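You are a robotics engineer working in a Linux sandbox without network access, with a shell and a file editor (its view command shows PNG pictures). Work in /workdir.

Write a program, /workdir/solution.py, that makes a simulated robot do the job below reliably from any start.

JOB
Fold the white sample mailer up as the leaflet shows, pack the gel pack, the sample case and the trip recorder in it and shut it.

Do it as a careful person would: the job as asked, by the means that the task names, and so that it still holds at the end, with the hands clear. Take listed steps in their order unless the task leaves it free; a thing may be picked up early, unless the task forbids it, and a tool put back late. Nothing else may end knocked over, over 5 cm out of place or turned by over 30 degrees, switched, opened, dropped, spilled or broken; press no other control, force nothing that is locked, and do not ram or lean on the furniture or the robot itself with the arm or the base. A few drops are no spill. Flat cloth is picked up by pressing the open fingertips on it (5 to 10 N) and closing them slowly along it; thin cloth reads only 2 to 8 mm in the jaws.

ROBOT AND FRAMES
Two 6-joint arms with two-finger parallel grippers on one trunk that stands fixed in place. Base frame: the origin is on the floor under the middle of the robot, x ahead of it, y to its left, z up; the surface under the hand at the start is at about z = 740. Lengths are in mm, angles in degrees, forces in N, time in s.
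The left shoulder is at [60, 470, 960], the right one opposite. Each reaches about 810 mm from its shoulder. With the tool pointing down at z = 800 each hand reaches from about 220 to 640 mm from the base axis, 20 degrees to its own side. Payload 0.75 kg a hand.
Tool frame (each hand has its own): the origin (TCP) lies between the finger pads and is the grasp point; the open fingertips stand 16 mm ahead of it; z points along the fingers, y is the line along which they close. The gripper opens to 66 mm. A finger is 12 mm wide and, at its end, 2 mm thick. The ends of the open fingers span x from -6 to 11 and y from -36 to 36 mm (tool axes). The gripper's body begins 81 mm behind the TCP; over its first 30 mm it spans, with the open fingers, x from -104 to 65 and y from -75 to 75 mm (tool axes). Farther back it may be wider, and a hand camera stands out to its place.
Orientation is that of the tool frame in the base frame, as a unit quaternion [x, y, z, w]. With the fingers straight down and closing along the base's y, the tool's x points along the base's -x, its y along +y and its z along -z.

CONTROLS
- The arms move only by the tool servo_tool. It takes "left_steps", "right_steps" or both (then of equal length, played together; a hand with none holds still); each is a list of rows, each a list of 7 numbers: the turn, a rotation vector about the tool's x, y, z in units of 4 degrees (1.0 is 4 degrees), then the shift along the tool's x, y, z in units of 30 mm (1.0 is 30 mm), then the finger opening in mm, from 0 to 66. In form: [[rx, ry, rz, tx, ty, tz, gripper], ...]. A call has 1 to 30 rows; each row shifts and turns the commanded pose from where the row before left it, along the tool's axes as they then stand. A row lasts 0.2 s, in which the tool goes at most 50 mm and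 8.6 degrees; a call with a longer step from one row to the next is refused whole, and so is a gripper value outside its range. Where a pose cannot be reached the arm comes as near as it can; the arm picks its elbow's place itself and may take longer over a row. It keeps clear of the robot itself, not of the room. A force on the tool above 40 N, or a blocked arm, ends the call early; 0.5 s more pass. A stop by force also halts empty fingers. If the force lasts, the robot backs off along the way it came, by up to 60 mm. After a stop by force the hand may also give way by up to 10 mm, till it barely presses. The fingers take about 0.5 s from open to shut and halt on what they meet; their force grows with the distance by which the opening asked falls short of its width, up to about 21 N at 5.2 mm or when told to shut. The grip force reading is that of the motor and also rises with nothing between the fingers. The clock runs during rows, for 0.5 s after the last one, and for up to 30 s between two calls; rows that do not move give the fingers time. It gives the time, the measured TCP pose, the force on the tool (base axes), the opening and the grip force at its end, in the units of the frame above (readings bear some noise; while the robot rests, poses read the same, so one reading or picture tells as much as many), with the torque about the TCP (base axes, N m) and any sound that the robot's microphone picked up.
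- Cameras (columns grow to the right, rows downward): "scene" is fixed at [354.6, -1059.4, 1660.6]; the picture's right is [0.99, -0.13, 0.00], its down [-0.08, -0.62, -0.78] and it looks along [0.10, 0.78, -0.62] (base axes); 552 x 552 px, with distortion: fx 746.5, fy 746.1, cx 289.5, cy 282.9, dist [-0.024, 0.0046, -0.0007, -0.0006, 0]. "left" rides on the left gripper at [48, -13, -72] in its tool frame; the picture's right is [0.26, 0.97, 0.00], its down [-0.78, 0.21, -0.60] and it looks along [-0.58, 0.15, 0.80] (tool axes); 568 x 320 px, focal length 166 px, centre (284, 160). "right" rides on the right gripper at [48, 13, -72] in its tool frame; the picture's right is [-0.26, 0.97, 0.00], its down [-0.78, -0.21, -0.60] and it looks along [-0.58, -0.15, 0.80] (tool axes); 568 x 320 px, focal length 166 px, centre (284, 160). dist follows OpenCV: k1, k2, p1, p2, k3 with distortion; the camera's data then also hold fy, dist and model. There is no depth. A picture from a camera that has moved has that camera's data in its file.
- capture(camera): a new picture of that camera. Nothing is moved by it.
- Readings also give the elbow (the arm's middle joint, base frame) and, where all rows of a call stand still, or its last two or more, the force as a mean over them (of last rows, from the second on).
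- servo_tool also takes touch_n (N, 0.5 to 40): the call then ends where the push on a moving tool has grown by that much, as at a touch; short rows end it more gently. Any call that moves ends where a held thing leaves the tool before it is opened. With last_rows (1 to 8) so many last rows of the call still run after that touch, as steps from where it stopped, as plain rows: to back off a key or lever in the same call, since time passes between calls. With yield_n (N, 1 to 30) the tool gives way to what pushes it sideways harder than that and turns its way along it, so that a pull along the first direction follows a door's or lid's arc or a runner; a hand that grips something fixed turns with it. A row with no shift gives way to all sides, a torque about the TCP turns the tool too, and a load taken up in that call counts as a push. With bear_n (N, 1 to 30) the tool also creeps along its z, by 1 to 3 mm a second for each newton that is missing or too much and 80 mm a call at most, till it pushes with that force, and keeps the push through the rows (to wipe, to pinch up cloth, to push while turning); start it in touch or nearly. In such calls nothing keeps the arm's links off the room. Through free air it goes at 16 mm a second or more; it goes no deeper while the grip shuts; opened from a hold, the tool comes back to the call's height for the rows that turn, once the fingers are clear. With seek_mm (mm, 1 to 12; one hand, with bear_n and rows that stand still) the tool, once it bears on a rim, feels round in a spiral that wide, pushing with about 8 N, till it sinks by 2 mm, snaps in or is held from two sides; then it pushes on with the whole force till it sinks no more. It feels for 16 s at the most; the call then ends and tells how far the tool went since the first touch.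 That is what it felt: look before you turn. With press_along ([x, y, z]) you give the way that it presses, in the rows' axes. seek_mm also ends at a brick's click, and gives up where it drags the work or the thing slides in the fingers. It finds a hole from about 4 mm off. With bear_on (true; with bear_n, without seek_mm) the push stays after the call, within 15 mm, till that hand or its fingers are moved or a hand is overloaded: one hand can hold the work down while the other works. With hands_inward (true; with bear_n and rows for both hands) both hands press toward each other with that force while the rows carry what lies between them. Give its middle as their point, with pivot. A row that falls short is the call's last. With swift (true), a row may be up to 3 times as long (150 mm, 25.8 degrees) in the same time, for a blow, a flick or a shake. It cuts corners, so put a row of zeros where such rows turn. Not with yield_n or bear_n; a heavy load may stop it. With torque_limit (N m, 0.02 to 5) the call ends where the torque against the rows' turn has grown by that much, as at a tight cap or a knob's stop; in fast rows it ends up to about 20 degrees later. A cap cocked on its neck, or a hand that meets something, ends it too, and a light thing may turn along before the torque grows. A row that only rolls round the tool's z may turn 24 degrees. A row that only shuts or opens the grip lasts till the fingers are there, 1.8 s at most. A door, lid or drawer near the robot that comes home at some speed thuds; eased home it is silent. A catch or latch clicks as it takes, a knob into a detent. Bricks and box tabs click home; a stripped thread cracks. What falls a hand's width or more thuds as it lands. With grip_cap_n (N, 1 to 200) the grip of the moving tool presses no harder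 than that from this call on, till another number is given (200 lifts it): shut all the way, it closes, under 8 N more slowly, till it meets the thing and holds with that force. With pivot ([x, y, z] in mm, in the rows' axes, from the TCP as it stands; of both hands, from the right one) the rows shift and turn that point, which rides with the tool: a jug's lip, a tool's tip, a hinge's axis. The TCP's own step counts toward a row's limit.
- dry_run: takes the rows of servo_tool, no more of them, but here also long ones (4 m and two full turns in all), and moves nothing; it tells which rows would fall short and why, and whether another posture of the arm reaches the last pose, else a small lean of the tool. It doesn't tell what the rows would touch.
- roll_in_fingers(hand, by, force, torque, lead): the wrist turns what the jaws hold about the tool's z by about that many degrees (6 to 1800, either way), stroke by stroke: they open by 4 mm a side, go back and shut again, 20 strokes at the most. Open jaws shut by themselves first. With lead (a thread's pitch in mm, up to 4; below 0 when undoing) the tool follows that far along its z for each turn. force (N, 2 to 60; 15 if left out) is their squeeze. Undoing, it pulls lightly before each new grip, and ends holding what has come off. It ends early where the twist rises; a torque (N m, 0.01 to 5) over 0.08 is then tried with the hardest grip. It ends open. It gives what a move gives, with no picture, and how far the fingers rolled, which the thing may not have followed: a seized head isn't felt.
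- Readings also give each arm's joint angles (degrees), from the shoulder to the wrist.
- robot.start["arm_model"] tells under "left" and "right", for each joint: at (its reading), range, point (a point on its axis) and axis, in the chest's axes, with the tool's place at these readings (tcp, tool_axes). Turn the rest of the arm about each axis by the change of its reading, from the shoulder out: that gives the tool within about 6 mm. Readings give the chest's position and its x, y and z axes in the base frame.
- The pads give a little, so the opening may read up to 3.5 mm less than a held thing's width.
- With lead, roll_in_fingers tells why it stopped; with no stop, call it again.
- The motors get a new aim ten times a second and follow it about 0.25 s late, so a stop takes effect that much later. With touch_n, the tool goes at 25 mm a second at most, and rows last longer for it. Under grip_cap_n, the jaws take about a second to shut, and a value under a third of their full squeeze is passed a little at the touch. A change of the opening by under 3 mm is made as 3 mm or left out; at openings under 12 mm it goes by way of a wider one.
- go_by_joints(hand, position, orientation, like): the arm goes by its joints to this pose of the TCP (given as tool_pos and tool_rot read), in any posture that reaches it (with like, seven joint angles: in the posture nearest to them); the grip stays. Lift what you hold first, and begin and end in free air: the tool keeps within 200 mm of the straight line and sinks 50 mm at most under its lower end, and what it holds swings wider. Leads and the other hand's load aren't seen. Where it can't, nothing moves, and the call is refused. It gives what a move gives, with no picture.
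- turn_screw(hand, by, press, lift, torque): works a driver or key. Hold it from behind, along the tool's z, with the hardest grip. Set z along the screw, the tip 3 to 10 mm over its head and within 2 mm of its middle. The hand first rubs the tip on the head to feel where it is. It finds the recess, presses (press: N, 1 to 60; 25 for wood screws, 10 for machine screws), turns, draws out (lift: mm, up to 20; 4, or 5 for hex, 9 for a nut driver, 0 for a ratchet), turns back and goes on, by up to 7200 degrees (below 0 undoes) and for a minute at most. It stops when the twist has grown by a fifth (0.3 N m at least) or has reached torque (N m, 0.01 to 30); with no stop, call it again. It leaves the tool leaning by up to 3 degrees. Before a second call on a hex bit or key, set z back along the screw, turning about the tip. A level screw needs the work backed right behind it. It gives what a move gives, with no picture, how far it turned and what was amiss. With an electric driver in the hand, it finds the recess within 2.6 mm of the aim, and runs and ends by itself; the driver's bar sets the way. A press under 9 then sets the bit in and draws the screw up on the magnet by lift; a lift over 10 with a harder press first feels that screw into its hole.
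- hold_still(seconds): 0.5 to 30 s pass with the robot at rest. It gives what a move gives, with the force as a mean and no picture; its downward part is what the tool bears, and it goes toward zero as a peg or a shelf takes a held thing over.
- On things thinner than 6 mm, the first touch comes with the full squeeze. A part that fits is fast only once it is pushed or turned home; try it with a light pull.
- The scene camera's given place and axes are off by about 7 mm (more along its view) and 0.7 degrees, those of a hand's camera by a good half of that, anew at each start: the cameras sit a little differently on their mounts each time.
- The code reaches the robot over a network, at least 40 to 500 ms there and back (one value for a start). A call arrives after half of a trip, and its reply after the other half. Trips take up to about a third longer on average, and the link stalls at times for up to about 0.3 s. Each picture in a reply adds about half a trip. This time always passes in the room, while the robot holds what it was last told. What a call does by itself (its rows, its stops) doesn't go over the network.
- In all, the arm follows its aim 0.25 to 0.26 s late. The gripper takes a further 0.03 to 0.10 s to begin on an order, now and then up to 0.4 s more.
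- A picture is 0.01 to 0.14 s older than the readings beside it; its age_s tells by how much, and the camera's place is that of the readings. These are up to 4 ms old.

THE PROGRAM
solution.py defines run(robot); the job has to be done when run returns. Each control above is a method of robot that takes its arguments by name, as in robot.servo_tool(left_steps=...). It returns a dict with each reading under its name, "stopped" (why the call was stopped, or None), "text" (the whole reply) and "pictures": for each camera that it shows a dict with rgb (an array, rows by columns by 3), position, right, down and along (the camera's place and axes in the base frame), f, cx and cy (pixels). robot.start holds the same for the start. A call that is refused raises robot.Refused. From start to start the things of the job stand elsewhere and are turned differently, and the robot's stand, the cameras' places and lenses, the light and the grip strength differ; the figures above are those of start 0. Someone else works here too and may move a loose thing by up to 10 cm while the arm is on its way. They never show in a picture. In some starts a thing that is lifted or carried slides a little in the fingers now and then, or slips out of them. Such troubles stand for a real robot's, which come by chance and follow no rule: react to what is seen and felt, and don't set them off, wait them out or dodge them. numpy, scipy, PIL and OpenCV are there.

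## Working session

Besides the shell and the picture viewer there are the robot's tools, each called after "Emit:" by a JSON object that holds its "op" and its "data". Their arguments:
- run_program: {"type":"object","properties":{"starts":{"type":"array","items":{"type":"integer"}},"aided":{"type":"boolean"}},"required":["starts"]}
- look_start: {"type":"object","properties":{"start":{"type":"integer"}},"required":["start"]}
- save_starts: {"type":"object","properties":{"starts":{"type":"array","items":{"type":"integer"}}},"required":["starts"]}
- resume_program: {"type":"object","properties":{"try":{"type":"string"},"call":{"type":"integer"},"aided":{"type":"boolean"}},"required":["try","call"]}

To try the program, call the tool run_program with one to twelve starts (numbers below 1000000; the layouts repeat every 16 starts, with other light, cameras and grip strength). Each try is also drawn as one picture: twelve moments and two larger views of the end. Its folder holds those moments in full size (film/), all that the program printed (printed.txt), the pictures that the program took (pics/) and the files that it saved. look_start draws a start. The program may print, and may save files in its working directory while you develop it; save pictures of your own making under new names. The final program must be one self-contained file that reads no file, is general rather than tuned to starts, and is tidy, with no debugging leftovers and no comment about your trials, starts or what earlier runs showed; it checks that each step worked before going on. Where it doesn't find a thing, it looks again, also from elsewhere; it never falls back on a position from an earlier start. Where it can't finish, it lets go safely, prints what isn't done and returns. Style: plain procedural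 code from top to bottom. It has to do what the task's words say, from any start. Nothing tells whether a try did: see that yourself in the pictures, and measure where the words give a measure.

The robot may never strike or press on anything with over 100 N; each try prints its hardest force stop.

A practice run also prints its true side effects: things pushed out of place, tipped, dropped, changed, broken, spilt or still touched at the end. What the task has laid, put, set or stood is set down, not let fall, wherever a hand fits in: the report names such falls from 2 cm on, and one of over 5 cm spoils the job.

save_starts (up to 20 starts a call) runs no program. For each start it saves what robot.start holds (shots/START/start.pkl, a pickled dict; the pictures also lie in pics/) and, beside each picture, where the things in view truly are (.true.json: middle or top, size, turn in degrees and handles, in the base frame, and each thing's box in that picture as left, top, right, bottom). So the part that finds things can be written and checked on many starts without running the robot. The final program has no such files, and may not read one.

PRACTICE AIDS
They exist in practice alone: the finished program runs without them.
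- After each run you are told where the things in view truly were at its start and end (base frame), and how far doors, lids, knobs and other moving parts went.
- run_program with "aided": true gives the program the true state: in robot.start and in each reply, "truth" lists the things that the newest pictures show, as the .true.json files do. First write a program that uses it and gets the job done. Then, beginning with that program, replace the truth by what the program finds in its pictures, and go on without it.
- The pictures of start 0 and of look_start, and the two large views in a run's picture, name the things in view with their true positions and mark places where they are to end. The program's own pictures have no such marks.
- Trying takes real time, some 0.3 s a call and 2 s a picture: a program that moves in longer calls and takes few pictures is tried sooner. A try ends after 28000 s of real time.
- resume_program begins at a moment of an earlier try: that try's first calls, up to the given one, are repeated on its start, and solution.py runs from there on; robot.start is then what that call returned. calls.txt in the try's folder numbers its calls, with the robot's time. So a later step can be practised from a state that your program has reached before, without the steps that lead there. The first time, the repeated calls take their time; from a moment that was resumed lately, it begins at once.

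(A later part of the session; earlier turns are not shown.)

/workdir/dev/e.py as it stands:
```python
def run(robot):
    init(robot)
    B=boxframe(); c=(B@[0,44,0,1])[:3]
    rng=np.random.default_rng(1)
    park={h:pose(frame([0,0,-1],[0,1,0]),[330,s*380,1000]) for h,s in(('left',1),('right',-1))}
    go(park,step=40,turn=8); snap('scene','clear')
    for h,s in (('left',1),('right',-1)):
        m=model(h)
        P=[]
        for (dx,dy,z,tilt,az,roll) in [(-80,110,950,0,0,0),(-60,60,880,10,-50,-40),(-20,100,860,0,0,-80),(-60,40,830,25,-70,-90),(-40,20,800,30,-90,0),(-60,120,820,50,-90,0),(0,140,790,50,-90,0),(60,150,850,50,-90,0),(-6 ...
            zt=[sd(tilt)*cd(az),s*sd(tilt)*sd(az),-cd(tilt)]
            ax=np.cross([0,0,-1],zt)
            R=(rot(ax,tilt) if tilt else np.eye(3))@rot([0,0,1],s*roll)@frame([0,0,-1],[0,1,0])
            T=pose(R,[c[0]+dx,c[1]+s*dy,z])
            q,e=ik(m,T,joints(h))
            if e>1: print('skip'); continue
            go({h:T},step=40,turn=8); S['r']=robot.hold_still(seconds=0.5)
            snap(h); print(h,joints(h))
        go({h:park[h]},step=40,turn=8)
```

```bash
cd /workdir; ls; wc -l src/*; cat src/a_core.py
```

```text
dev
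mk.sh
pics
runs
shots
solution.py
src
start0
v
  380 src/a_core.py
  297 src/b_vision.py
  175 src/c_steps.py
   23 src/e.py
   61 src/z_dev.py
  936 total
"""Folds the sample mailer, packs it and shuts it.

Lengths are in mm, angles in degrees, forces in N. Poses are 4 x 4 matrices.
The mailer's frame has its origin under the middle of the floor, X along the
front wall and Y toward the lid.
"""
import cv2
import numpy as np
from scipy.spatial.transform import Rotation

HANDS = ('left', 'right')
SIDE = {'left': 1, 'right': -1}
OTHER = {'left': 'right', 'right': 'left'}
TABLE = 740.0
EX, EY, EZ = np.eye(3)

S = {}  # what the program knows: the robot, its last reply, the arms, the mailer


class Trouble(Exception):
    """A step can't be finished."""


# ---------------------------------------------------------------- geometry

def sin(deg):
    return np.sin(np.radians(deg))


def cos(deg):
    return np.cos(np.radians(deg))


def wrap(deg, period=360):
    return (deg + period / 2) % period - period / 2


def unit(v):
    return np.array(v, float) / np.linalg.norm(v)


def heading(v):
    return np.degrees(np.arctan2(v[1], v[0]))


def level(deg):
    return np.array([cos(deg), sin(deg), 0.0])


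def turn(axis, deg):
    x, y, z = axis
    k = np.array([[0, -z, y], [z, 0, -x], [-y, x, 0]]) / np.linalg.norm(axis)
    return np.eye(3) + sin(deg) * k + (1 - cos(deg)) * k @ k


def turn_vector(R):
    return np.degrees(Rotation.from_matrix(R).as_rotvec())


def pose(R, p):
    T = np.eye(4)
    T[:3, :3], T[:3, 3] = R, p
    return T


def inverse(T):
    return pose(T[:3, :3].T, -T[:3, :3].T @ T[:3, 3])


def apply(T, points):
    return np.asarray(points, float) @ T[:3, :3].T + T[:3, 3]


def shifted(T, by):
    return pose(T[:3, :3], T[:3, 3] + by)


def twist(x, centre=(0, 0, 0)):
    """A shift x[:3] and a turn x[3:] about centre."""
    R = Rotation.from_rotvec(np.radians(x[3:6])).as_matrix()
    return pose(R, x[:3] + centre - R @ centre)


def difference(A, B):
    """The twist that leads from A to B, in A's axes."""
    D = inverse(A) @ B
    return np.r_[D[:3, 3], turn_vector(D[:3, :3])]


def axes(along, closing):
    """Tool axes with the fingers along one direction, closing along another."""
    z = unit(along)
    y = unit(closing - z * (z @ closing))
    return np.column_stack([np.cross(y, z), y, z])


def placed(R, point, on_tool):
    """The tool pose that puts the tool's point on_tool at point."""
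    return pose(R, np.asarray(point, float) - R @ np.asarray(on_tool, float))


def line(A, B, step=20, angle=5):
    """Poses from A (left out) to B."""
    d = difference(A, B)
    n = int(np.ceil(max(np.linalg.norm(d[:3]) / step, np.linalg.norm(d[3:]) / angle, 1)))
    return [A @ twist(d * (i + 1) / n) for i in range(n)]


# ---------------------------------------------------------------- the mailer's blank

def mirrored(points):
    return [(-x, y) for x, y in reversed(points)]


def both_halves(points):
    return points + mirrored(points)


def blank():
    """For each panel: its parent, a point and the axis of its crease, and its outline."""
    panels = {
        'floor': (None, (0, 0), (1, 0), both_halves([(91.5, -56.6), (91.5, 56.6)])),
        'front wall': ('floor', (0, -56.6), (-1, 0), both_halves([(92, -99.6), (92, -56.6)])),
        'wall top': ('front wall', (0, -99.6), (-1, 0), both_halves([(88.4, -106.6), (88.4, -99.6)])),
        'inner wall': ('wall top', (0, -106.6), (-1, 0), both_halves(
            [(32.5, -146), (35, -149), (66, -149), (68.5, -146), (86, -146), (88.4, -106.6)])),
        'back wall': ('floor', (0, 56.6), (1, 0), both_halves([(92, 56.6), (92, 99.7)])),
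        'lid': ('back wall', (0, 99.7), (1, 0), both_halves([(87, 99.7), (87, 202.7)])),
        'flap': ('lid', (0, 202.7), (1, 0), both_halves([(81.8, 202.7), (71.3, 236.6)]))}
    for s, name, flip in ((1, 'right ', list), (-1, 'left ', mirrored)):
        panels[name + 'side'] = ('floor', (91.5 * s, 0), (0, -s), flip(
            [(91.5, -53.3), (134.6, -53.3), (134.6, 53.3), (91.5, 53.3)]))
        panels[name + 'front ear'] = (name + 'side', (0, -53.3), (-1, 0), flip(
            [(94.5, -53.3), (94.5, -108.4), (123, -108.4), (132.3, -89), (132.5, -53.3)]))
        panels[name + 'back ear'] = (name + 'side', (0, 53.3), (1, 0), flip(
            [(94.5, 53.3), (132.5, 53.3), (132.4, 83), (122.5, 102.5), (94.5, 102.5)]))
        panels[name + 'wing'] = ('lid', (87 * s, 0), (0, -s), flip(
            [(87, 105.3), (95, 107), (101, 111.3), (112.5, 125), (122.2, 143), (122.2, 181), (87, 195.2)]))
    return panels


PANELS = blank()
CREASES = list(PANELS)[1:]
SLOT = [(31.8, -52), (31.8, -47.5), (68.7, -47.5), (68.7, -52)]
CARD = 3.0


# ---------------------------------------------------------------- what has to be estimated

def unknowns():
    """Where each unknown lies in the estimate, and how far off it may be at first."""
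    parts = {'mailer': [300, 300, 180], 'scene': [6, 6, 14, 0.6, 0.6, 0.6]}
    for hand in HANDS:
        parts[hand, 'joints'] = [1.2, 0.8, 0.8, 2.5, 2.5, 2.5]
        parts[hand, 'stand'] = [6, 4, 3, 0.4, 0.4, 0.1]
        parts[hand, 'camera'] = [4, 4, 8, 0.3, 0.3, 0.3]
        parts[hand, 'rest'] = [0.7, 0.7, 0.7, 0.15, 0.15, 0.15]
    parts.update({name: [0.1] for name in CREASES})
    ends = np.cumsum([len(v) for v in parts.values()])
    at = {key: np.arange(end - len(v), end) for (key, v), end in zip(parts.items(), ends)}
    return at, np.concatenate(list(parts.values()))


AT, SPREAD = unknowns()


def believe(key, value, spread):
    """Drops what was known of an unknown and takes a new guess for it."""
    at = AT[key]
    S['x'][at] = value
    S['P'][at, :] = S['P'][:, at] = 0
    S['P'][at, at] = np.square(spread)


def mailer(x=None):
    px, py, yaw = (S['x'] if x is None else x)[AT['mailer']]
    return pose(turn(EZ, yaw), [px, py, TABLE])


def angle_of(panel):
    return S['x'][AT[panel][0]]


def panel_poses(x):
    """What carries each panel from the flat blank to where it stands, in the mailer's frame."""
    poses = {'floor': np.eye(4)}
    for name in CREASES:
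        parent, point, axis, _ = PANELS[name]
        R, p = turn([*axis, 0], x[AT[name][0]]), np.array([*point, CARD / 2])
        poses[name] = poses[parent] @ pose(R, p - R @ p)
    return poses


def given_pose(picture):
    R = np.column_stack([picture['right'], picture['down'], picture['along']])
    return pose(Rotation.from_matrix(R).as_matrix(), picture['position'])


# ---------------------------------------------------------------- arms

JOINTS = [0, 1, 3, 4, 5, 6]
LOWEST = np.array([-170, -100, 8, -165, 10, -170])
HIGHEST = np.array([170, 68, 170, 165, 122, 170])
FRICTION = np.array([0.14, 0.68, 0.43, 0.2, 0.22, 0.1])     # degrees of lag
STIFFNESS = np.array([1350, 4600, 6000, 700, 1850, 400])    # N mm per degree
DROOP = np.array([0, -0.15, 0, 0, 0, 0])
CHEST = np.array([0, 0, 960.0])


def forward(hand, q):
    """The tool's pose by the arm's model, and its change per degree of each joint."""
    model = S[hand]['model']
    R, t, columns = np.eye(3), CHEST, []
    for angle, k in zip(q, JOINTS):
        axis, point = unit(model['axis'][k]), np.array(model['point'][k])
        columns.append((R @ axis, R @ point + t))
        Q = turn(axis, angle - model['at'][k])
        t, R = t + R @ (point - Q @ point), R @ Q
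    T = pose(R @ S[hand]['tool axes'], R @ model['tcp'] + t)
    a, p = np.array(columns).transpose(1, 0, 2)
    return T, np.vstack([np.radians(np.cross(a, T[:3, 3] - p).T), a.T])


def shoulder(hand):
    return CHEST + S[hand]['model']['point'][1]


def backward(hand, T, q):
    """Joint angles near q for a pose by the model, and how far they miss it."""
    q, weight = np.array(q, float), np.array([1, 1, 1, 3.5, 3.5, 3.5])
    for _ in range(30):
        C, J = forward(hand, q)
        miss = weight * np.r_[T[:3, 3] - C[:3, 3], turn_vector(T[:3, :3] @ C[:3, :3].T)]
        if np.linalg.norm(miss) < 0.02:
            break
        J = J * weight[:, None]
        step = np.linalg.solve(J.T @ J + 1e-3 * np.eye(6), J.T @ miss)
        q += step * min(1, 25 / np.abs(step).max())
    return q, np.linalg.norm(miss)


def true_pose(hand, q, x=None):
    """Where the tool truly is at these joint readings, by the estimate x."""
    x = S['x'] if x is None else x
    return (twist(x[AT[hand, 'stand']], shoulder(hand)) @ forward(hand, q + x[AT[hand, 'joints']])[0]
            @ twist(x[AT[hand, 'rest']]))


def joints_for(hand, T, near):
    """The joint readings at which the tool truly is at T, or None."""
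    stand, offsets, rest = (S['x'][AT[hand, part]] for part in ('stand', 'joints', 'rest'))
    q, miss = backward(hand, inverse(twist(stand, shoulder(hand))) @ T @ inverse(twist(rest)), near + offsets)
    q = q - offsets
    return q if miss < 0.5 and np.all(q > LOWEST) and np.all(q < HIGHEST) else None


def posture_for(hand, T):
    """Joint readings for T with the elbow up and the wrist bent down, or None."""
    wrist = T[:3, 3] - 200 * T[:3, 2] - shoulder(hand)
    if np.linalg.norm(wrist) > 604:
        return None
    for roll in (0, 120, -120):
        seed = np.array([-SIDE[hand] * heading(wrist), 20, 80, 0, 70, roll])
        q = joints_for(hand, T, seed)
        if q is not None:
            return q
    return None


def read_pose(hand):
    reply = S['reply']
    return pose(Rotation.from_quat(reply[hand + '_tool_rot']).as_matrix(), reply[hand + '_tool_pos'])


def read_joints(hand):
    return backward(hand, read_pose(hand), np.array(S['reply'][hand + '_joint angles'])[JOINTS])[0]


def where(hand, on_tool=None):
    """The tool's pose as it stands, or the place of a point of it."""
    T = true_pose(hand, read_joints(hand))
    return T if on_tool is None else apply(T, on_tool)


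def aim(hand):
    """The pose that the hand was last sent to."""
    return true_pose(hand, S[hand]['q'])


def begin(robot):
    S.update(robot=robot, reply=robot.start, x=np.zeros(len(SPREAD)), P=np.diag(SPREAD ** 2))
    for hand in HANDS:
        model = robot.start['arm_model'][hand]
        S[hand] = {'model': model, 'gap': 66.0, 'force': np.zeros(3),
                   'tool axes': Rotation.from_matrix(np.array(model['tool_axes']).T).as_matrix()}
        S[hand].update(command=read_pose(hand), q=read_joints(hand),
                       mount=inverse(read_pose(hand)) @ given_pose(robot.start['pictures'][hand]))


def give(hand, q, force):
    """How far the joints give when the fingertips press with that force."""
    return np.degrees(forward(hand, q)[1][:3].T @ force) / STIFFNESS


def drive(plans, rest=2, lead=1):
    """Plays, for each hand, a list of (joint readings, force to press with, finger gap).

    The joints are soft, so each command leads by what friction and that force
    take. Returns False if the robot stopped the move.
    """
    commands = {}
    count = max(len(plan) for plan in plans.values()) + rest
    for hand, plan in plans.items():
        arm, sense, commands[hand] = S[hand], np.zeros(6), []
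        for i in range(count):
            q, force, gap = plan[min(i, len(plan) - 1)]
            push, before = give(hand, q, force), give(hand, arm['q'], arm['force'])
            sense = np.clip(sense + (q + push - arm['q'] - before) / 0.08, -1, 1) * (i < count - 1 or rest == 0)
            commands[hand].append((forward(hand, q + lead * FRICTION * sense + DROOP + push)[0], gap))
            arm.update(q=q, force=force, gap=gap)
    rows = {hand: [] for hand in plans}
    for i in range(count):
        parts = max(len(line(S[hand]['command'], commands[hand][i][0], 48, 8.4)) for hand in plans)
        for hand in plans:
            T, gap = commands[hand][i]
            for left in range(parts, 0, -1):
                d = difference(S[hand]['command'], T) / left
                rows[hand].append([*map(float, np.r_[d[3:] / 4, d[:3] / 30]), float(gap)])
                S[hand]['command'] = S[hand]['command'] @ twist(d)
    for i in range(0, len(rows[hand]), 30):
        S['reply'] = S['robot'].servo_tool(**{h + '_steps': r[i:i + 30] for h, r in rows.items()})
        if S['reply']['stopped']:
            for hand in HANDS:
                S[hand].update(command=read_pose(hand), q=read_joints(hand), force=np.zeros(3))
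            return False
    return True


def plan_for(hand, poses, force=(0, 0, 0), gap=None):
    """A plan through the poses; force and gap are one value or one for each pose."""
    forces = np.broadcast_to(np.array(force, float), (len(poses), 3))
    gaps = np.broadcast_to(S[hand]['gap'] if gap is None else gap, len(poses))
    q, plan = S[hand]['q'], []
    for T, f, g in zip(poses, forces, gaps):
        q = joints_for(hand, T, q)
        if q is None:
            raise Trouble(f'the {hand} hand does not reach {T[:3, 3].round()}')
        plan.append((q, f, g))
    return plan


def follow(hand, poses, force=(0, 0, 0), gap=None, rest=2):
    return drive({hand: plan_for(hand, poses, force, gap)}, rest)


def move(hand, T, force=(0, 0, 0), gap=None, step=20, rest=2):
    return follow(hand, line(aim(hand), T, step), force, gap, rest)


def travel(goals, gaps=None):
    """Swings one hand or both through free air, joint by joint, to their goal poses."""
    plans = {}
    for hand, T in goals.items():
        q0, q1 = S[hand]['q'], posture_for(hand, T)
        if q1 is None:
            raise Trouble(f'the {hand} hand does not reach {T[:3, 3].round()}')
        gap = (gaps or {}).get(hand, S[hand]['gap'])
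        marks = [true_pose(hand, q) for q in np.linspace(q0, q1, 6)]
        size = np.sum([np.abs(np.linalg.norm(difference(A, B).reshape(2, 3), axis=1))
                       for A, B in zip(marks, marks[1:])], axis=0)
        n = int(max(size[0] / 30, size[1] / 5.5)) + 2
        plans[hand] = []
        for share in (1 - cos(np.linspace(0, 180, n + 1)[1:])) / 2:
            q = q0 + (q1 - q0) * share
            C = true_pose(hand, q)
            sag = marks[0][2, 3] + (T[2, 3] - marks[0][2, 3]) * share - C[2, 3]
            raised = joints_for(hand, shifted(C, sag * EZ), q) if sag > 1 else None
            plans[hand].append((q if raised is None else raised, np.zeros(3), gap))
    if not drive(plans):
        raise Trouble('an arm met something on its way')
```

```bash
cd /workdir; cat src/b_vision.py
```

```text
# ---------------------------------------------------------------- pictures

def take(camera):
    return view_of(camera, S['robot'].capture(camera=camera)['pictures'][camera])


def view_of(camera, picture):
    """A picture with what is needed to measure in it."""
    view = dict(picture, camera=camera)
    red = picture['rgb'][:, :, 0].astype(np.float32)
    view['light'] = np.log(cv2.GaussianBlur(red, (0, 0), 0.7) + 25)
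    dark = (picture['rgb'].mean(2) < 0.25 * np.percentile(picture['rgb'].mean(2), 88)).astype(np.uint8)
    dark = cv2.morphologyEx(dark, cv2.MORPH_OPEN, np.ones((5, 5), np.uint8))
    view['robot'] = cv2.dilate(dark, np.ones((7, 7), np.uint8)).astype(np.float32)
    if camera in HANDS:
        tool = given_pose(picture) @ inverse(S[camera]['mount'])
        view['q'] = backward(camera, tool, read_joints(camera))[0]
    return view


def camera_pose(view, x=None):
    x, camera = S['x'] if x is None else x, view['camera']
    if camera == 'scene':
        return given_pose(view) @ twist(x[AT['scene']])
    return true_pose(camera, view['q'], x) @ S[camera]['mount'] @ twist(x[AT[camera, 'camera']])


def project(view, points):
    """Pixels of points given in the camera's frame."""
    depth = np.maximum(points[..., 2], 1e-3)
    a, b = points[..., 0] / depth, points[..., 1] / depth
    if 'dist' in view:
        k1, k2, p1, p2, k3 = view['dist']
        r = np.minimum(a * a + b * b, 2)
        a, b = a * k + 2 * p1 * a * b + p2 * (r + 2 * a * a), b * k + p1 * (r + 2 * b * b) + 2 * p2 * a * b
    return np.stack([view['f'] * a + view['cx'], view.get('fy', view['f']) * b + view['cy']], -1)


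def sample(image, pixels, outside=None):
    pixels = np.clip(pixels, -9999, 9999).astype(np.float32)
    border = cv2.BORDER_REPLICATE if outside is None else cv2.BORDER_CONSTANT
    return cv2.remap(image, pixels[..., 0], pixels[..., 1], cv2.INTER_LINEAR, borderMode=border,
                     borderValue=outside or 0)


def across(view, points, along, outward):
    """Pixels of edge points, and unit vectors along and outward across the edge there."""
    pixels = project(view, points)
    t = project(view, points + 0.5 * along) - pixels
    t /= np.linalg.norm(t, axis=1, keepdims=True) + 1e-9
    n = t[:, ::-1] * [1, -1]
    n *= np.where(((project(view, points + 0.5 * outward) - pixels) * n).sum(1) < 0, -1, 1)[:, None]
    return pixels, t, n


def steps_across(view, pixels, t, n, offsets):
    """How much the light falls going outward, at each offset across each edge point."""
    spots = pixels[:, None] + offsets[..., None] * n[:, None]
    fall = 0
    for along in (-1, 0, 1):
        inner, outer = (np.exp(sample(view['light'], spots + along * t[:, None] + s * n[:, None])) for s in (-1, 1))
        fall = fall + (inner - outer) / 3
    return fall / np.exp(sample(view['light'], spots)).max(1, keepdims=True), spots


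def best_offsets(score, offsets, reach):
    """The strongest near peak of each row of scores: its offset and its height."""
    peak = np.zeros_like(score, bool)
    peak[:, 1:-1] = (score[:, 1:-1] >= score[:, :-2]) & (score[:, 1:-1] > score[:, 2:])
    merit = np.minimum(score, 0.25) * np.exp(-0.5 * (offsets / (0.8 * reach)) ** 2) + 0.1 * score
    k, i = np.clip(np.argmax(np.where(peak, merit, -1), 1), 1, len(offsets) - 2), np.arange(len(score))
    a, b, c = score[i, k - 1], score[i, k], score[i, k + 1]
    return offsets[k] + 0.25 * np.clip((a - c) / np.minimum(a - 2 * b + c, -1e-6), -1, 1), b * peak[i, k]


def refine(x, keys, misfit, scale, noise):
    """Steps from x toward the estimate that agrees best with the pixel misfits and with what is known."""
    at = np.concatenate([AT[key] for key in keys])
    r = misfit(x)
    J = np.zeros((len(r), len(x)))
    for i in at:
        J[:, i] = (misfit(x + 0.01 * (np.arange(len(x)) == i)) - r) / 0.01
    known, start = np.linalg.inv(S['P']), x
    for _ in range(4):
        now = r + J @ (x - start)
        weight = 1 / (1 + (now / scale) ** 2) ** 2 / noise ** 2
        P = np.linalg.inv(known + J.T @ (J * weight[:, None]))
        x = x - P @ (J.T @ (weight * now) + known @ (x - S['x']))
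    return x, (P + P.T) / 2


# ---------------------------------------------------------------- the fingers in the hand's picture

def finger_edges():
    """Points on the outline of the open fingers' ends, with the way along and the way out."""
    rows = []
    for s in (1, -1):
        rows += [([x, 33 * s, 16], EX, EZ) for x in np.linspace(1, 7, 8)]
        for x, back, out in ((9.1, [0.19, 0.46 * s, -1], EX), (-1.1, [-0.32, 0.08 * s, -1], -EX)):
            rows += [(np.add([x, 33 * s, 16], np.multiply(k, back)), back, out) for k in np.linspace(3, 18, 8)]
    return np.array(rows).transpose(1, 0, 2)


def find_fingers(view):
    """Learns from the open fingers' outline how the camera sits on the hand."""
    hand, at = view['camera'], AT[view['camera'], 'camera']
    points, along, outward = finger_edges()

    def seen_from(x):
        return inverse(S[hand]['mount'] @ twist(x[at]))

    x = S['x'].copy()
    T = seen_from(x)
    n = across(view, apply(T, points), along @ T[:3, :3].T, outward @ T[:3, :3].T)[2]
    shifts = np.stack(np.meshgrid(np.arange(-14, 15.), np.arange(-14, 15.), np.arange(-24, 25., 2)), -1).reshape(-1, 3)
    pixels = project(view, apply(T, points) - shifts[:, None])
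    rise = sample(view['light'], pixels + 1.5 * n) - sample(view['light'], pixels - 1.5 * n)
    x[at[:3]] += shifts[np.argmax(np.minimum(rise, 0.6).sum(1))]
    for reach in (3, 2):
        T = seen_from(x)
        pixels, t, n = across(view, apply(T, points), along @ T[:3, :3].T, outward @ T[:3, :3].T)
        offsets = np.arange(-reach, reach + 0.1, 0.5)
        offset, strength = best_offsets(-steps_across(view, pixels, t, n, offsets[None])[0], offsets, reach)
        found, good = pixels + offset[:, None] * n, strength > 0.15

        def misfit(x):
            return ((project(view, apply(seen_from(x), points)) - found) * n).sum(1)[good]

        x, P = refine(x, [(hand, 'camera')], misfit, 0.4 * reach, 0.8)
    if np.sum(np.abs(misfit(x)) < 0.8) < 0.7 * len(points):
        return False
    S.update(x=x, P=P)
    return True


# ---------------------------------------------------------------- the mailer in a picture

def inside(points, outline):
    a = np.array(outline, float)
    b = np.roll(a, -1, 0)
    x, y = points[:, :1], points[:, 1:2]
    crossing = (b[:, 0] - a[:, 0]) * (y - a[:, 1]) / (b[:, 1] - a[:, 1] + 1e-12) + a[:, 0]
    return (((a[:, 1] > y) != (b[:, 1] > y)) & (x < crossing)).sum(1) % 2 == 1


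def edge_table():
    """Points along the blank's edges: panel, place, way along, way out, and what lies next to it."""
    rows = []
    for index, (name, (parent, _, _, outline)) in enumerate(PANELS.items()):
        for loop in [outline] + ([SLOT, mirrored(SLOT)] if name == 'floor' else []):
            for a, b in zip(np.array(loop, float), np.roll(loop, -1, 0)):
                length = np.linalg.norm(b - a)
                along = (b - a) / length
                out = along[::-1] * [1, -1]
                for s in np.arange(2 + length % 4 / 2, length - 1.9, 4):
                    p = a + s * along
                    near = [[n for n in PANELS if inside((p + d * out)[None], PANELS[n][3])[0]] for d in (1, 3, 5)]
                    crease = loop is outline and near[0]
                    if not crease or near[0] == [parent]:
                        rows.append([index, *p, CARD / 2, *along, 0, *out, 0, bool(crease), any(near)])
    rows = np.array(rows)
    return {'panel': rows[:, 0].astype(int), 'point': rows[:, 1:4], 'along': rows[:, 4:7], 'out': rows[:, 7:10],
            'crease': rows[:, 10] > 0, 'narrow': rows[:, 11] > 0}


EDGES = edge_table()


def edge_frames(view, x):
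    """For each panel, what carries its points on the flat blank into the camera's frame."""
    seen = inverse(camera_pose(view, x)) @ mailer(x)
    return np.array([seen @ T for T in panel_poses(x).values()])


def carried(frames, vectors, shift=1):
    return np.einsum('nij,nj->ni', frames[:, :3, :3], vectors) + shift * frames[:, :3, 3]


def hidden(frames, points, panel):
    """Which points, given in the camera's frame, lie behind another panel."""
    behind = np.zeros(len(points), bool)
    for index, (T, (_, _, _, outline)) in enumerate(zip(frames, PANELS.values())):
        eye, local = inverse(T)[:3, 3], apply(inverse(T), points)
        face = CARD * (eye[2] > CARD / 2)
        share = (face - eye[2]) / (local[:, 2] - eye[2] + 1e-9)
        hit = eye + share[:, None] * (local - eye)
        behind |= (panel != index) & (share > 0) & (np.abs(local[:, 2] - face) > 0.5) & (share < 1) & inside(hit, outline)
    return behind


def match_edges(view, x, reach):
    """Looks for the mailer's edges within reach pixels of where x puts them."""
    frames = edge_frames(view, x)
    panel, own = EDGES['panel'], frames[EDGES['panel']]
    lying = np.array([T[2, 2] > 0.97 and abs(apply(T, [*PANELS[n][1], 0])[2]) < 4
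                      for n, T in panel_poses(x).items()])[panel]
    bent = np.array([False] + [abs(x[AT[n][0]]) > 35 for n in CREASES])[panel]
    facing = np.sign(-(carried(own, EDGES['point']) * own[:, :3, 2]).sum(1))
    local = EDGES['point'] + np.outer(facing, EZ) * CARD / 2
    points, outward = carried(own, local), carried(own, EDGES['out'], 0)
    pixels, t, n = across(view, points, carried(own, EDGES['along'], 0), outward)
    thickness = ((project(view, points - CARD * facing[:, None] * own[:, :3, 2]) - pixels) * n).sum(1)
    offsets = np.arange(-reach - 0.5, reach + 0.6, 0.5)
    fall, spots = steps_across(view, pixels, t, n, offsets[None])
    rim = steps_across(view, pixels, t, n, offsets + np.maximum(thickness, 0)[:, None])[0]
    score = np.where(lying[:, None], fall, (np.abs(fall) + np.abs(rim)) * 0.7)
    score[sample(view['robot'], spots, 1) > 0.3] = 0
    offset, strength = best_offsets(score, offsets, reach)
    slant = np.abs((points * own[:, :3, 2]).sum(1)) / np.linalg.norm(points, axis=1)
    shown = ((points[:, 2] > 25) & (sample(view['robot'], pixels[None], 1)[0] < 0.3) & (slant > 0.1)
             & (bent | ~EDGES['crease']) & ~hidden(frames, points, panel) & ~(EDGES['narrow'] & (reach > 5)))
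    good = shown & (strength > 0.04)
    found = pixels + offset[:, None] * n

    def misfit(x):
        at = project(view, carried(edge_frames(view, x)[panel[good]], local[good]))
        return ((at - found[good]) * n[good]).sum(1) * np.where(lying[good], 1, 0.5)

    return misfit, shown, good, pixels


def track(view, x=None, reaches=(8, 5, 3, 2, 2)):
    """Fits the estimate to the mailer's edges. Returns it with the share of the edges that fit, and their number."""
    x, camera = S['x'].copy() if x is None else x, view['camera']
    keys = ['mailer'] + [n for n in CREASES if S['P'][AT[n][0], AT[n][0]] > 0.05]
    keys += ['scene'] if camera == 'scene' else [(camera, part) for part in ('joints', 'stand', 'camera', 'rest')]
    for reach in reaches:
        misfit, shown, good, pixels = match_edges(view, x, reach)
        if good.sum() < 20:
            return x, S['P'], 0, 0
        x, P = refine(x, keys, misfit, 0.25 * reach, 0.5 * reach)
    fits = np.sum(np.abs(misfit(x)) < 0.8)
    view['dbg'] = (shown, good, pixels, misfit(x))
    return x, P, fits / shown.sum(), fits


def table_map(view, image, middle, half, step, height=0, outside=None):
    """An image of the view redrawn as seen from above: x grows along the rows' index, y along the columns'."""
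    ticks = np.arange(-half, half + 0.1, step)
    grid = np.stack(np.meshgrid(middle[0] + ticks, middle[1] + ticks, [TABLE + height], indexing='ij'), -1)[:, :, 0]
    points = apply(inverse(camera_pose(view)), grid)
    pixels = np.where(points[..., 2:] > 20, project(view, points), -9999)
    return sample(image, pixels, outside), grid


def search(view, middle, far, yaws):
    """Slides the mailer's outline over the table's picture. Returns the best places, best first."""
    step, size = 3, 88
    light, grid = table_map(view, view['light'], middle, (far // step + size) * step, step)
    valid = table_map(view, 1 - view['robot'], middle, (far // step + size) * step, step, outside=0)[0] > 0.9
    eye, poses, found = camera_pose(view)[:3, 3] - [*middle[:2], TABLE], panel_poses(S['x']), []
    ways = np.arange(0, 360, 45)
    rises = []
    for way in ways:
        dx, dy = np.round(2.5 * level(way)[:2]).astype(int)
        inner, outer = (np.roll(np.where(valid, light, np.nan), (s * dx, s * dy), (0, 1)) for s in (1, -1))
        rises.append(np.nan_to_num(np.clip(inner - outer, -0.15, 0.15) - 0.03))
    rises = cv2.GaussianBlur(np.dstack(rises).astype(np.float32), (0, 0), 0.8)
    span = len(light) - 2 * size
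    for yaw in yaws:
        shape = np.zeros((2 * size + 1, 2 * size + 1), np.uint8)
        for name, T in poses.items():
            corners = apply(T, [(*p, CARD) for p in PANELS[name][3]]) @ turn(EZ, yaw).T
            corners = eye + (corners - eye) * eye[2] / np.maximum(eye[2] - corners[:, 2:], 20)
            cv2.fillPoly(shape, [np.round(corners[:, 1::-1] / step + size).astype(np.int32)], 1)
        shape = cv2.morphologyEx(shape, cv2.MORPH_CLOSE, np.ones((3, 3), np.uint8))
        slope = np.gradient(cv2.GaussianBlur(shape.astype(np.float32), (0, 0), 2))
        rim = max(cv2.findContours(shape, cv2.RETR_EXTERNAL, cv2.CHAIN_APPROX_NONE)[0], key=len)[::2, 0]
        score = sum(rises[i:i + span, j:j + span, round(heading([-slope[0][i, j], -slope[1][i, j]]) / 45) % 8]
                    for j, i in rim) / len(rim)
        i, j = np.unravel_index(np.argmax(score), score.shape)
        found.append((score[i, j], *grid[i + size, j + size, :2], yaw))
    best = []
    for _, *place in sorted(found, reverse=True):
        if all(abs(wrap(place[2] - other[2])) > 15 for other in best):
            best.append(place)
    return best[:3]


def locate(view, far=0, swing=0):
    """Finds the mailer in a view, within far mm and swing degrees of the estimate, and learns from it."""
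    if view['camera'] in HANDS:
        believe((view['camera'], 'rest'), 0, SPREAD[AT[view['camera'], 'rest']])
    results, place = [], S['x'][AT['mailer']]
    for start in search(view, place, far, place[2] + np.arange(-swing, swing + 1, 3)) if far else [place]:
        x = S['x'].copy()
        x[AT['mailer']] = start
        results.append(track(view, x, (4, 3, 2, 2) if view['camera'] == 'scene' else (12, 8, 5, 3, 2, 2)))
    x, P, share, fits = max(results, key=lambda result: result[2])
    view['res'] = [(round(r[2], 2), int(r[3])) for r in results]
    if share < 0.5 or fits < 50:
        return False
    S.update(x=x, P=P)
    return True
```

```bash
cd /workdir; cat src/c_steps.py; cat src/z_dev.py; cat src/e.py
```

```text
# ---------------------------------------------------------------- looking

TIP = np.array([4, 0, 16.0])    # between the fingertips, in the tool's frame


def pointing(hand, target, distance, tilt, swing=0, roll=0):
    """A pose that points at target, leaning away from the hand's own shoulder."""
    way = heading(target - shoulder(hand)) + SIDE[hand] * swing
    along = level(way) * sin(tilt) - EZ * cos(tilt)
    return pose(axes(along, level(way + 90)) @ turn(EZ, SIDE[hand] * roll), target - along * distance)


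def parked(hand):
    return pointing(hand, np.array([400, SIDE[hand] * 250, TABLE]), 200, 25, -10, -90)


def park(*hands):
    travel({hand: parked(hand) for hand in hands}, {hand: 66 for hand in hands})


def calibrate():
    """Finds the blank, and learns from pictures of it where the hands truly are."""
    believe('mailer', [400, 0, 0], SPREAD[AT['mailer']])
    if not locate(view_of('scene', S['robot'].start['pictures']['scene']), 210, 180):
        raise Trouble('the mailer is not to be seen')
    for hand in HANDS:
        find_fingers(view_of(hand, S['robot'].start['pictures'][hand]))
    park(*HANDS)
    for hand in HANDS:
        far = 45
        for nearer, *stance in ((0, 220, 25, 0, 0), (60, 130, 10, 0, -70), (50, 120, 45, -40, -90), (60, 120, 20, 20, 60)):
            middle = apply(mailer(), [0, 44, 0])
            T = pointing(hand, middle + nearer * level(heading(shoulder(hand) - middle)), *stance)
            if posture_for(hand, T) is not None:
                travel({hand: T})
                if locate(take(hand), far, 9):
                    far = 0
        park(hand)


def look(hand, far=0, swing=0):
    return locate(take(hand), far, swing)


def unsettle(mm, degrees):
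    """Allows for the mailer having shifted by so much."""
    at = AT['mailer']
    S['P'][at, at] += np.square([mm, mm, degrees])


# ---------------------------------------------------------------- holding and sliding the mailer

MIDDLE = np.array([0, 44, 0.0])     # of the flat blank


def pressing(hand, point):
    """The pose in which the shut fingertips touch point, leaning toward their own shoulder."""
    tilt = np.clip((np.linalg.norm((point - shoulder(hand))[:2]) - 440) / 6.5, 22, 35)
    R = pointing(hand, point, 0, tilt, -10, -90)[:3, :3]
    return placed(R, point, TIP + 2 * np.sign(-R[2, 1]) * EY)


def press_down(goals, newtons):
    """Brings the shut fingertips over their goals, sets them down and presses."""
    travel({hand: shifted(T, 70 * EZ) for hand, T in goals.items()}, {hand: 0 for hand in goals})
    heights, forces = [52, 34, 18, 8, 4, 1, 0, 0, 0], newtons * np.array([0, 0, 0, 0, 0, 0.1, 0.4, 0.7, 1])
    drive({hand: plan_for(hand, [shifted(T, z * EZ) for z in heights], np.outer(-forces, EZ))
           for hand, T in goals.items()})


def let_up(*hands, by=80):
    """Eases off what the hands press with and lifts them straight up."""
    heights = np.r_[0, 0, 3, np.arange(10, by, 20), by]
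    drive({hand: plan_for(hand, [shifted(where(hand), z * EZ) for z in heights],
                          np.outer(np.arange(len(heights)) == 0, S[hand]['force'] / 2)) for hand in hands})


def slide_stroke(shift, swing):
    """With a fingertip of each hand on the flat blank, shifts its middle and turns it about that."""
    B = mailer()
    middle = apply(B, MIDDLE) + CARD * EZ
    shares = np.linspace(0, 1, int(max(np.linalg.norm(shift) / 10, abs(swing) / 5, 3)) + 1)
    tracks = {hand: np.array([middle + shift * s + 88 * level(90 * SIDE[hand] + swing * (s - 0.5)) for s in shares])
              for hand in HANDS}
    press_down({hand: pressing(hand, track[0]) for hand, track in tracks.items()}, 6)
    before = [where(hand, TIP) for hand in HANDS]
    plans = {}
    for hand, track in tracks.items():
        drag = [3 * unit(b - a) for a, b in zip(track, track[1:])] + [np.zeros(3)]
        plans[hand] = plan_for(hand, [pressing(hand, p) for p in [*track[1:], track[-1]]], np.array(drag) - 6 * EZ)
    drive(plans)
    after = [where(hand, TIP) for hand in HANDS]
    for h in HANDS: sh(h, TIP, 'slid')
    let_up(*HANDS, by=120)
    R = turn(EZ, heading(after[0] - after[1]) - heading(before[0] - before[1]))
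    moved = placed(R, np.mean(after, 0), np.mean(before, 0)) @ B
    believe('mailer', [*moved[:2, 3], heading(moved[:3, 0])], [30, 30, 15])


def lay_blank(goal):
    """Slides and turns the flat blank until it lies at goal."""
    for _ in range(7):
        shift = apply(goal, MIDDLE) - apply(mailer(), MIDDLE)
        swing = wrap(heading(goal[:3, 0]) - heading(mailer()[:3, 0]))
        if np.linalg.norm(shift) < 12 and abs(swing) < 6:
            return
        slide_stroke(shift, 0 if np.linalg.norm(shift) > 70 else swing / np.ceil(abs(swing) / 70))
        print('exp', S['x'][AT['mailer']])
        if not (look('left', 60, 24) or look('right', 60, 24)):
            raise Trouble('the mailer is not to be seen')
        print('seen', S['x'][AT['mailer']], tbox())
    raise Trouble('the blank does not slide to where it can be folded')


# ---------------------------------------------------------------- folding a lying panel

LEAN = 62       # of the folding finger, over the table
SPREAD_GAP = 44


def crease_frame(panel, along):
    """A frame on the panel's crease, so far along it: x points out over the flat panel, z up."""
    _, point, axis, outline = PANELS[panel]
    out = np.array([-axis[1], axis[0], 0.0])
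    origin = np.array([*point, CARD / 2]) + along * np.abs([*axis, 0])
    width = max((np.array([*p, 0]) - origin) @ out for p in outline)
    return mailer() @ pose(np.column_stack([out, np.cross(EZ, out), EZ]), origin), width


def folding(hand, C, u, z, lean=LEAN):
    """The pose in which the lower fingertip's inner edge lies u out from the crease and z over it."""
    R = C[:3, :3] @ axes([-cos(lean), 0, -sin(lean)], -SIDE[hand] * EZ)
    return placed(R, apply(C, [u, 0, z]), lower_tip(R))


def lower_tip(R):
    return TIP - np.sign(R[2, 1]) * SPREAD_GAP / 2 * EY


def lift_edge(hand, C, width, rise=51, push=9):
    """Sets the fingertip on the table, presses it against the panel's edge and swings that up by friction."""
    out = C[:3, 0]
    way = line(aim(hand), folding(hand, C, width + 3, 15)) + [folding(hand, C, width + 3, z) for z in (8, 3, 0, -1, -1, -1)]
    follow(hand, way, np.outer([0] * (len(way) - 1) + [-2], EZ), SPREAD_GAP)
    on = lower_tip(way[-1]); sh(hand, on, 'down', C)
    short = apply(inverse(C), where(hand, on))[0] - width + 1
    q = S[hand]['q']
    sweep = forward(hand, q)[1][:3, 0]
    waist, along = np.eye(6)[0] * short / (sweep @ -out), unit(sweep / (sweep @ -out))
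    plan = [(q + waist * a, along * 0.8 * push * b - 2 * EZ, SPREAD_GAP) for a, b in ((0.5, 0), (1, 0.2), (1, 0.6), (1, 1))]
    drive({hand: plan + [(q + waist, -out * push - 4 * EZ, SPREAD_GAP)]}, rest=0); sh(hand, on, 'push', C)
    T, angles = aim(hand), np.r_[1, np.arange(4, rise + 0.1, 4)]
    poses = [shifted(T, width * (out * (cos(a) - 1) + EZ * sin(a))) for a in angles]
    forces = np.array([-push * (out * cos(a) + EZ * sin(a)) + min(a / 8, 2.5) * (EZ * cos(a) - out * sin(a)) for a in angles])
    for part in (slice(0, 4), slice(4, 9), slice(9, None)):
        follow(hand, poses[part], forces[part], rest=0); sh(hand, on, 'lift', C)
    held = S['reply'][hand + '_grip_force'] > 0.7
    r = width + np.array([0, 0, 6, 12])
    follow(hand, [folding(hand, C, a * cos(rise), a * sin(rise)) for a in r] + [folding(hand, C, width + 8, 28)],
           np.outer([0.5, 0, 0, 0, 0], forces[-1]))
    sh(hand, on, 'off', C)
    return held


def fold_over(hand, C, radius, start, end):
    """From under the raised panel, carries it over its crease with the fingertip."""
    angles = np.arange(start, end + 0.1, 7.5)
    poses = [folding(hand, C, radius * cos(a) + 1.5 * sin(a), radius * sin(a) - 1.5 * cos(a)) for a in angles]
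    on = lower_tip(poses[0][:3, :3])
    follow(hand, line(aim(hand), folding(hand, C, radius + 24, 4), 8) + line(folding(hand, C, radius + 24, 4), poses[0], 6))
    sh(hand, on, 'under', C)
    for i in range(0, len(poses), 6):
        follow(hand, poses[i:i + 6]); sh(hand, on, 'arc%d' % angles[i:i + 6][-1], C)

# ---- dev only
import pickle, time, glob, os
np.set_printoptions(precision=1,suppress=True,linewidth=200)
LOG=[]; LAST={}; REC=[]
class Spy:
    def __init__(s,robot,n=0): s.r=robot; s.n=n; s.start=robot.start; s.Refused=robot.Refused; s.tag=''
    def __getattr__(s,k):
        f=getattr(s.r,k)
        def g(**kw):
            s.n+=1; r=f(**kw)
            if r.get('stopped'): print(s.n,'STOP',r['stopped'])
            if k in('servo_tool','hold_still'): REC.append(dict(n=s.n,cmd={h:S[h]['command'].copy() for h in HANDS},r={a:b for a,b in r.items() if a not in('pictures','text')}))
            if k=='capture':
                c=kw['camera']
                LOG.append(dict(cam=c,tag=s.tag,pic=r['pictures'][c],truth=r.get('truth'),r={a:b for a,b in S['reply'].items() if a not in('pictures','truth')},n=s.n,S=state()))
                s.tag=''
            return r
        return g
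def state():
    import copy
    return copy.deepcopy({k:v for k,v in S.items() if k not in('robot','reply')})
def savelog(): pickle.dump(LOG,open('log.pkl','wb')); pickle.dump((REC,state()),open('rec.pkl','wb'))
def snap(c,tag=''):
    S['robot'].tag=tag; return S['robot'].capture(camera=c)['pictures'][c]
def mark(name):
    pickle.dump((S['robot'].n,state()),open('mark_%s.pkl'%name,'wb')); print('MARK',name,S['robot'].n)
def restore(robot,path):
    n,st=pickle.load(open(path,'rb')); S.update(st); S.update(robot=Spy(robot,n),reply=robot.start)
SHORT={'left side':'sL','right side':'sR','left front ear':'feL','right front ear':'feR','left back ear':'beL','right back ear':'beR','front wall':'front','wall top':'top','inner wall':'inner','back wall':'back','lid':'lid','left lid wing':'wL','right lid wing':'wR','lid flap':'flap'}
def tangles(truth=None):
    truth=truth or S['reply'].get('truth') or []
    return {SHORT[t['name'][20:]]:t['now'] for t in truth if 'now' in t and abs(t['now'])>0.5}
def tbox(truth=None):
    for t in truth or S['reply'].get('truth') or []:
        if t['name']=='white sample mailer': return t['centre'],t['yaw'],t['tilt']
def trueB(truth=None):
    truth=truth or S['reply']['truth']
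    T={t['name'][20:]:t for t in truth if t['name'].startswith('white')}
    m=T['']; a=np.radians(m['yaw']); B=pose(turn(EZ,m['yaw']),[*m['centre'][:2],740])
    piv={'back wall':(0,56.6),'front wall':(0,-56.6),'left side':(-91.5,0),'right side':(91.5,0)}
    if abs(T.get('lid',{'now':9})['now'])+abs(T.get('back wall',{'now':9})['now'])<3: piv['lid flap']=(0,202.7); piv['lid']=(0,99.7);piv['left lid wing']=(-87,151.4);piv['right lid wing']=(87,151.4)
    A=[piv[k] for k in piv if k in T]; Bq=[T[k]['pivot'][:2] for k in piv if k in T]
    if len(A)>1:
        A=np.array(A,float);Bq=np.array(Bq,float); a0=A-A.mean(0); b0=Bq-Bq.mean(0)
        num=(a0[:,0]*b0[:,1]-a0[:,1]*b0[:,0]).sum()+8000*np.sin(a); den=(a0*b0).sum()+8000*np.cos(a); a=np.arctan2(num,den)
        B[:3,:3]=turn(EZ,np.degrees(a)); B[:2,3]=Bq.mean(0)-B[:2,:2]@A.mean(0)
    return B
def sh(h,on=(0,0,16),tag='',B=None):
    B=mailer() if B is None else B; r=S['reply']; I=inverse(B)
    on=np.array(on,float); f=lambda v:' '.join('%.1f'%a for a in v); t=tbox(); A=tangles()
    ch={k:v for k,v in A.items() if abs(v-LAST.get(k,0))>0.7}; LAST.update(ch)
    print(S['robot'].n,tag,h[0],'w',f(apply(I@aim(h),on)),'| at',f(apply(I,where(h,on))),'| F',' '.join('%d'%a for a in I[:3,:3]@np.array(r[h+'_wrist_force'])),'g%.1f'%r[h+'_grip_force'],'|',t and '%d %d %d t%d'%(*t[0][:2],t[1],t[2]),' '.join('%s=%.0f'%kv for kv in ch.items()))
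def cheat():
    B=trueB(); believe('mailer',[*B[:2,3],heading(B[:3,0])],[1,1,0.5])
def run(robot):
    try: main(robot)
    except Exception as e:
        import traceback; print('EXC',repr(e),[(f.name,f.lineno) for f in traceback.extract_tb(e.__traceback__)][1:])
    finally: savelog()
MOCK=False
def main(robot):
    restore(robot,'/workdir/runs/021_start3/mark_held.pkl')
    hand,panel,o='left','left side','right'
    for lean in (82,76,70):
      for down,sq in ((4,6),(4,8),(4,10),(7,10),(4,12)):
        if not MOCK: cheat()
        C,w=crease_frame(panel,0); out=C[:3,0]
        f=lambda u,z:folding(hand,C,u,z,lean)
        on=lower_tip(f(0,0)[:3,:3]); at=lambda:apply(inverse(C),where(hand,on))
        way=line(aim(hand),f(w+3,15))+[f(w+3,z) for z in (8,3,0,-1.5,-1.5,-1.5)]
        follow(hand,way,np.outer([0]*(len(way)-1)+[-2],EZ),gap=44,rest=2)
        pd=at()
        q=S[hand]['q']; t=forward(hand,q)[1][:3,0]; dq=(pd[0]-w+1)/(t@-out); tu=unit(t*np.sign(t@-out)); q1=q+np.eye(6)[0]*dq
        hold=lambda fs:plan_for(o,[aim(o)]*len(fs),np.outer(fs,out)*0.8*sq-20*EZ)
        drive({hand:[(q+np.eye(6)[0]*dq*a,tu*6*b-2*EZ,44) for a,b in ((.5,0),(1,.3),(1,1))]+[(q1,-out*sq*b-down*EZ,44) for b in (.6,.8,1)],o:hold([0,0,.3,.6,.8,1])},rest=0,lead=0)
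        p0=at(); F0=C[:3,:3].T@S['reply']['left_wrist_force']; T=aim(hand); g0=S['reply']['left_grip_force']
        A=(1,4,7,10,12,12)
        follow(hand,[shifted(T,out*w*(cos(a)-1)+EZ*(w*sin(a))) for a in A],[-sq*(out*cos(a)+EZ*sin(a))+EZ*a/3 for a in A],rest=0)
        p1=at(); F1=C[:3,:3].T@S['reply']['left_wrist_force']; a1=tangles().get('sL'); g1=S['reply']['left_grip_force']
        S['reply']=S['robot'].hold_still(seconds=2)
        print(lean,down,sq,p0,F0.round(),g0,p1,F1.round(),g1,a1,tangles().get('sL'),tbox()[0][:2])
        drive({hand:plan_for(hand,[f(w,6),f(w+4,6),f(w+9,8),f(w+10,20)],np.outer([-sq/2,0,0,0],out)),o:hold([.5,0])})
        if not MOCK and tangles().get("sL",0)>2: return
```

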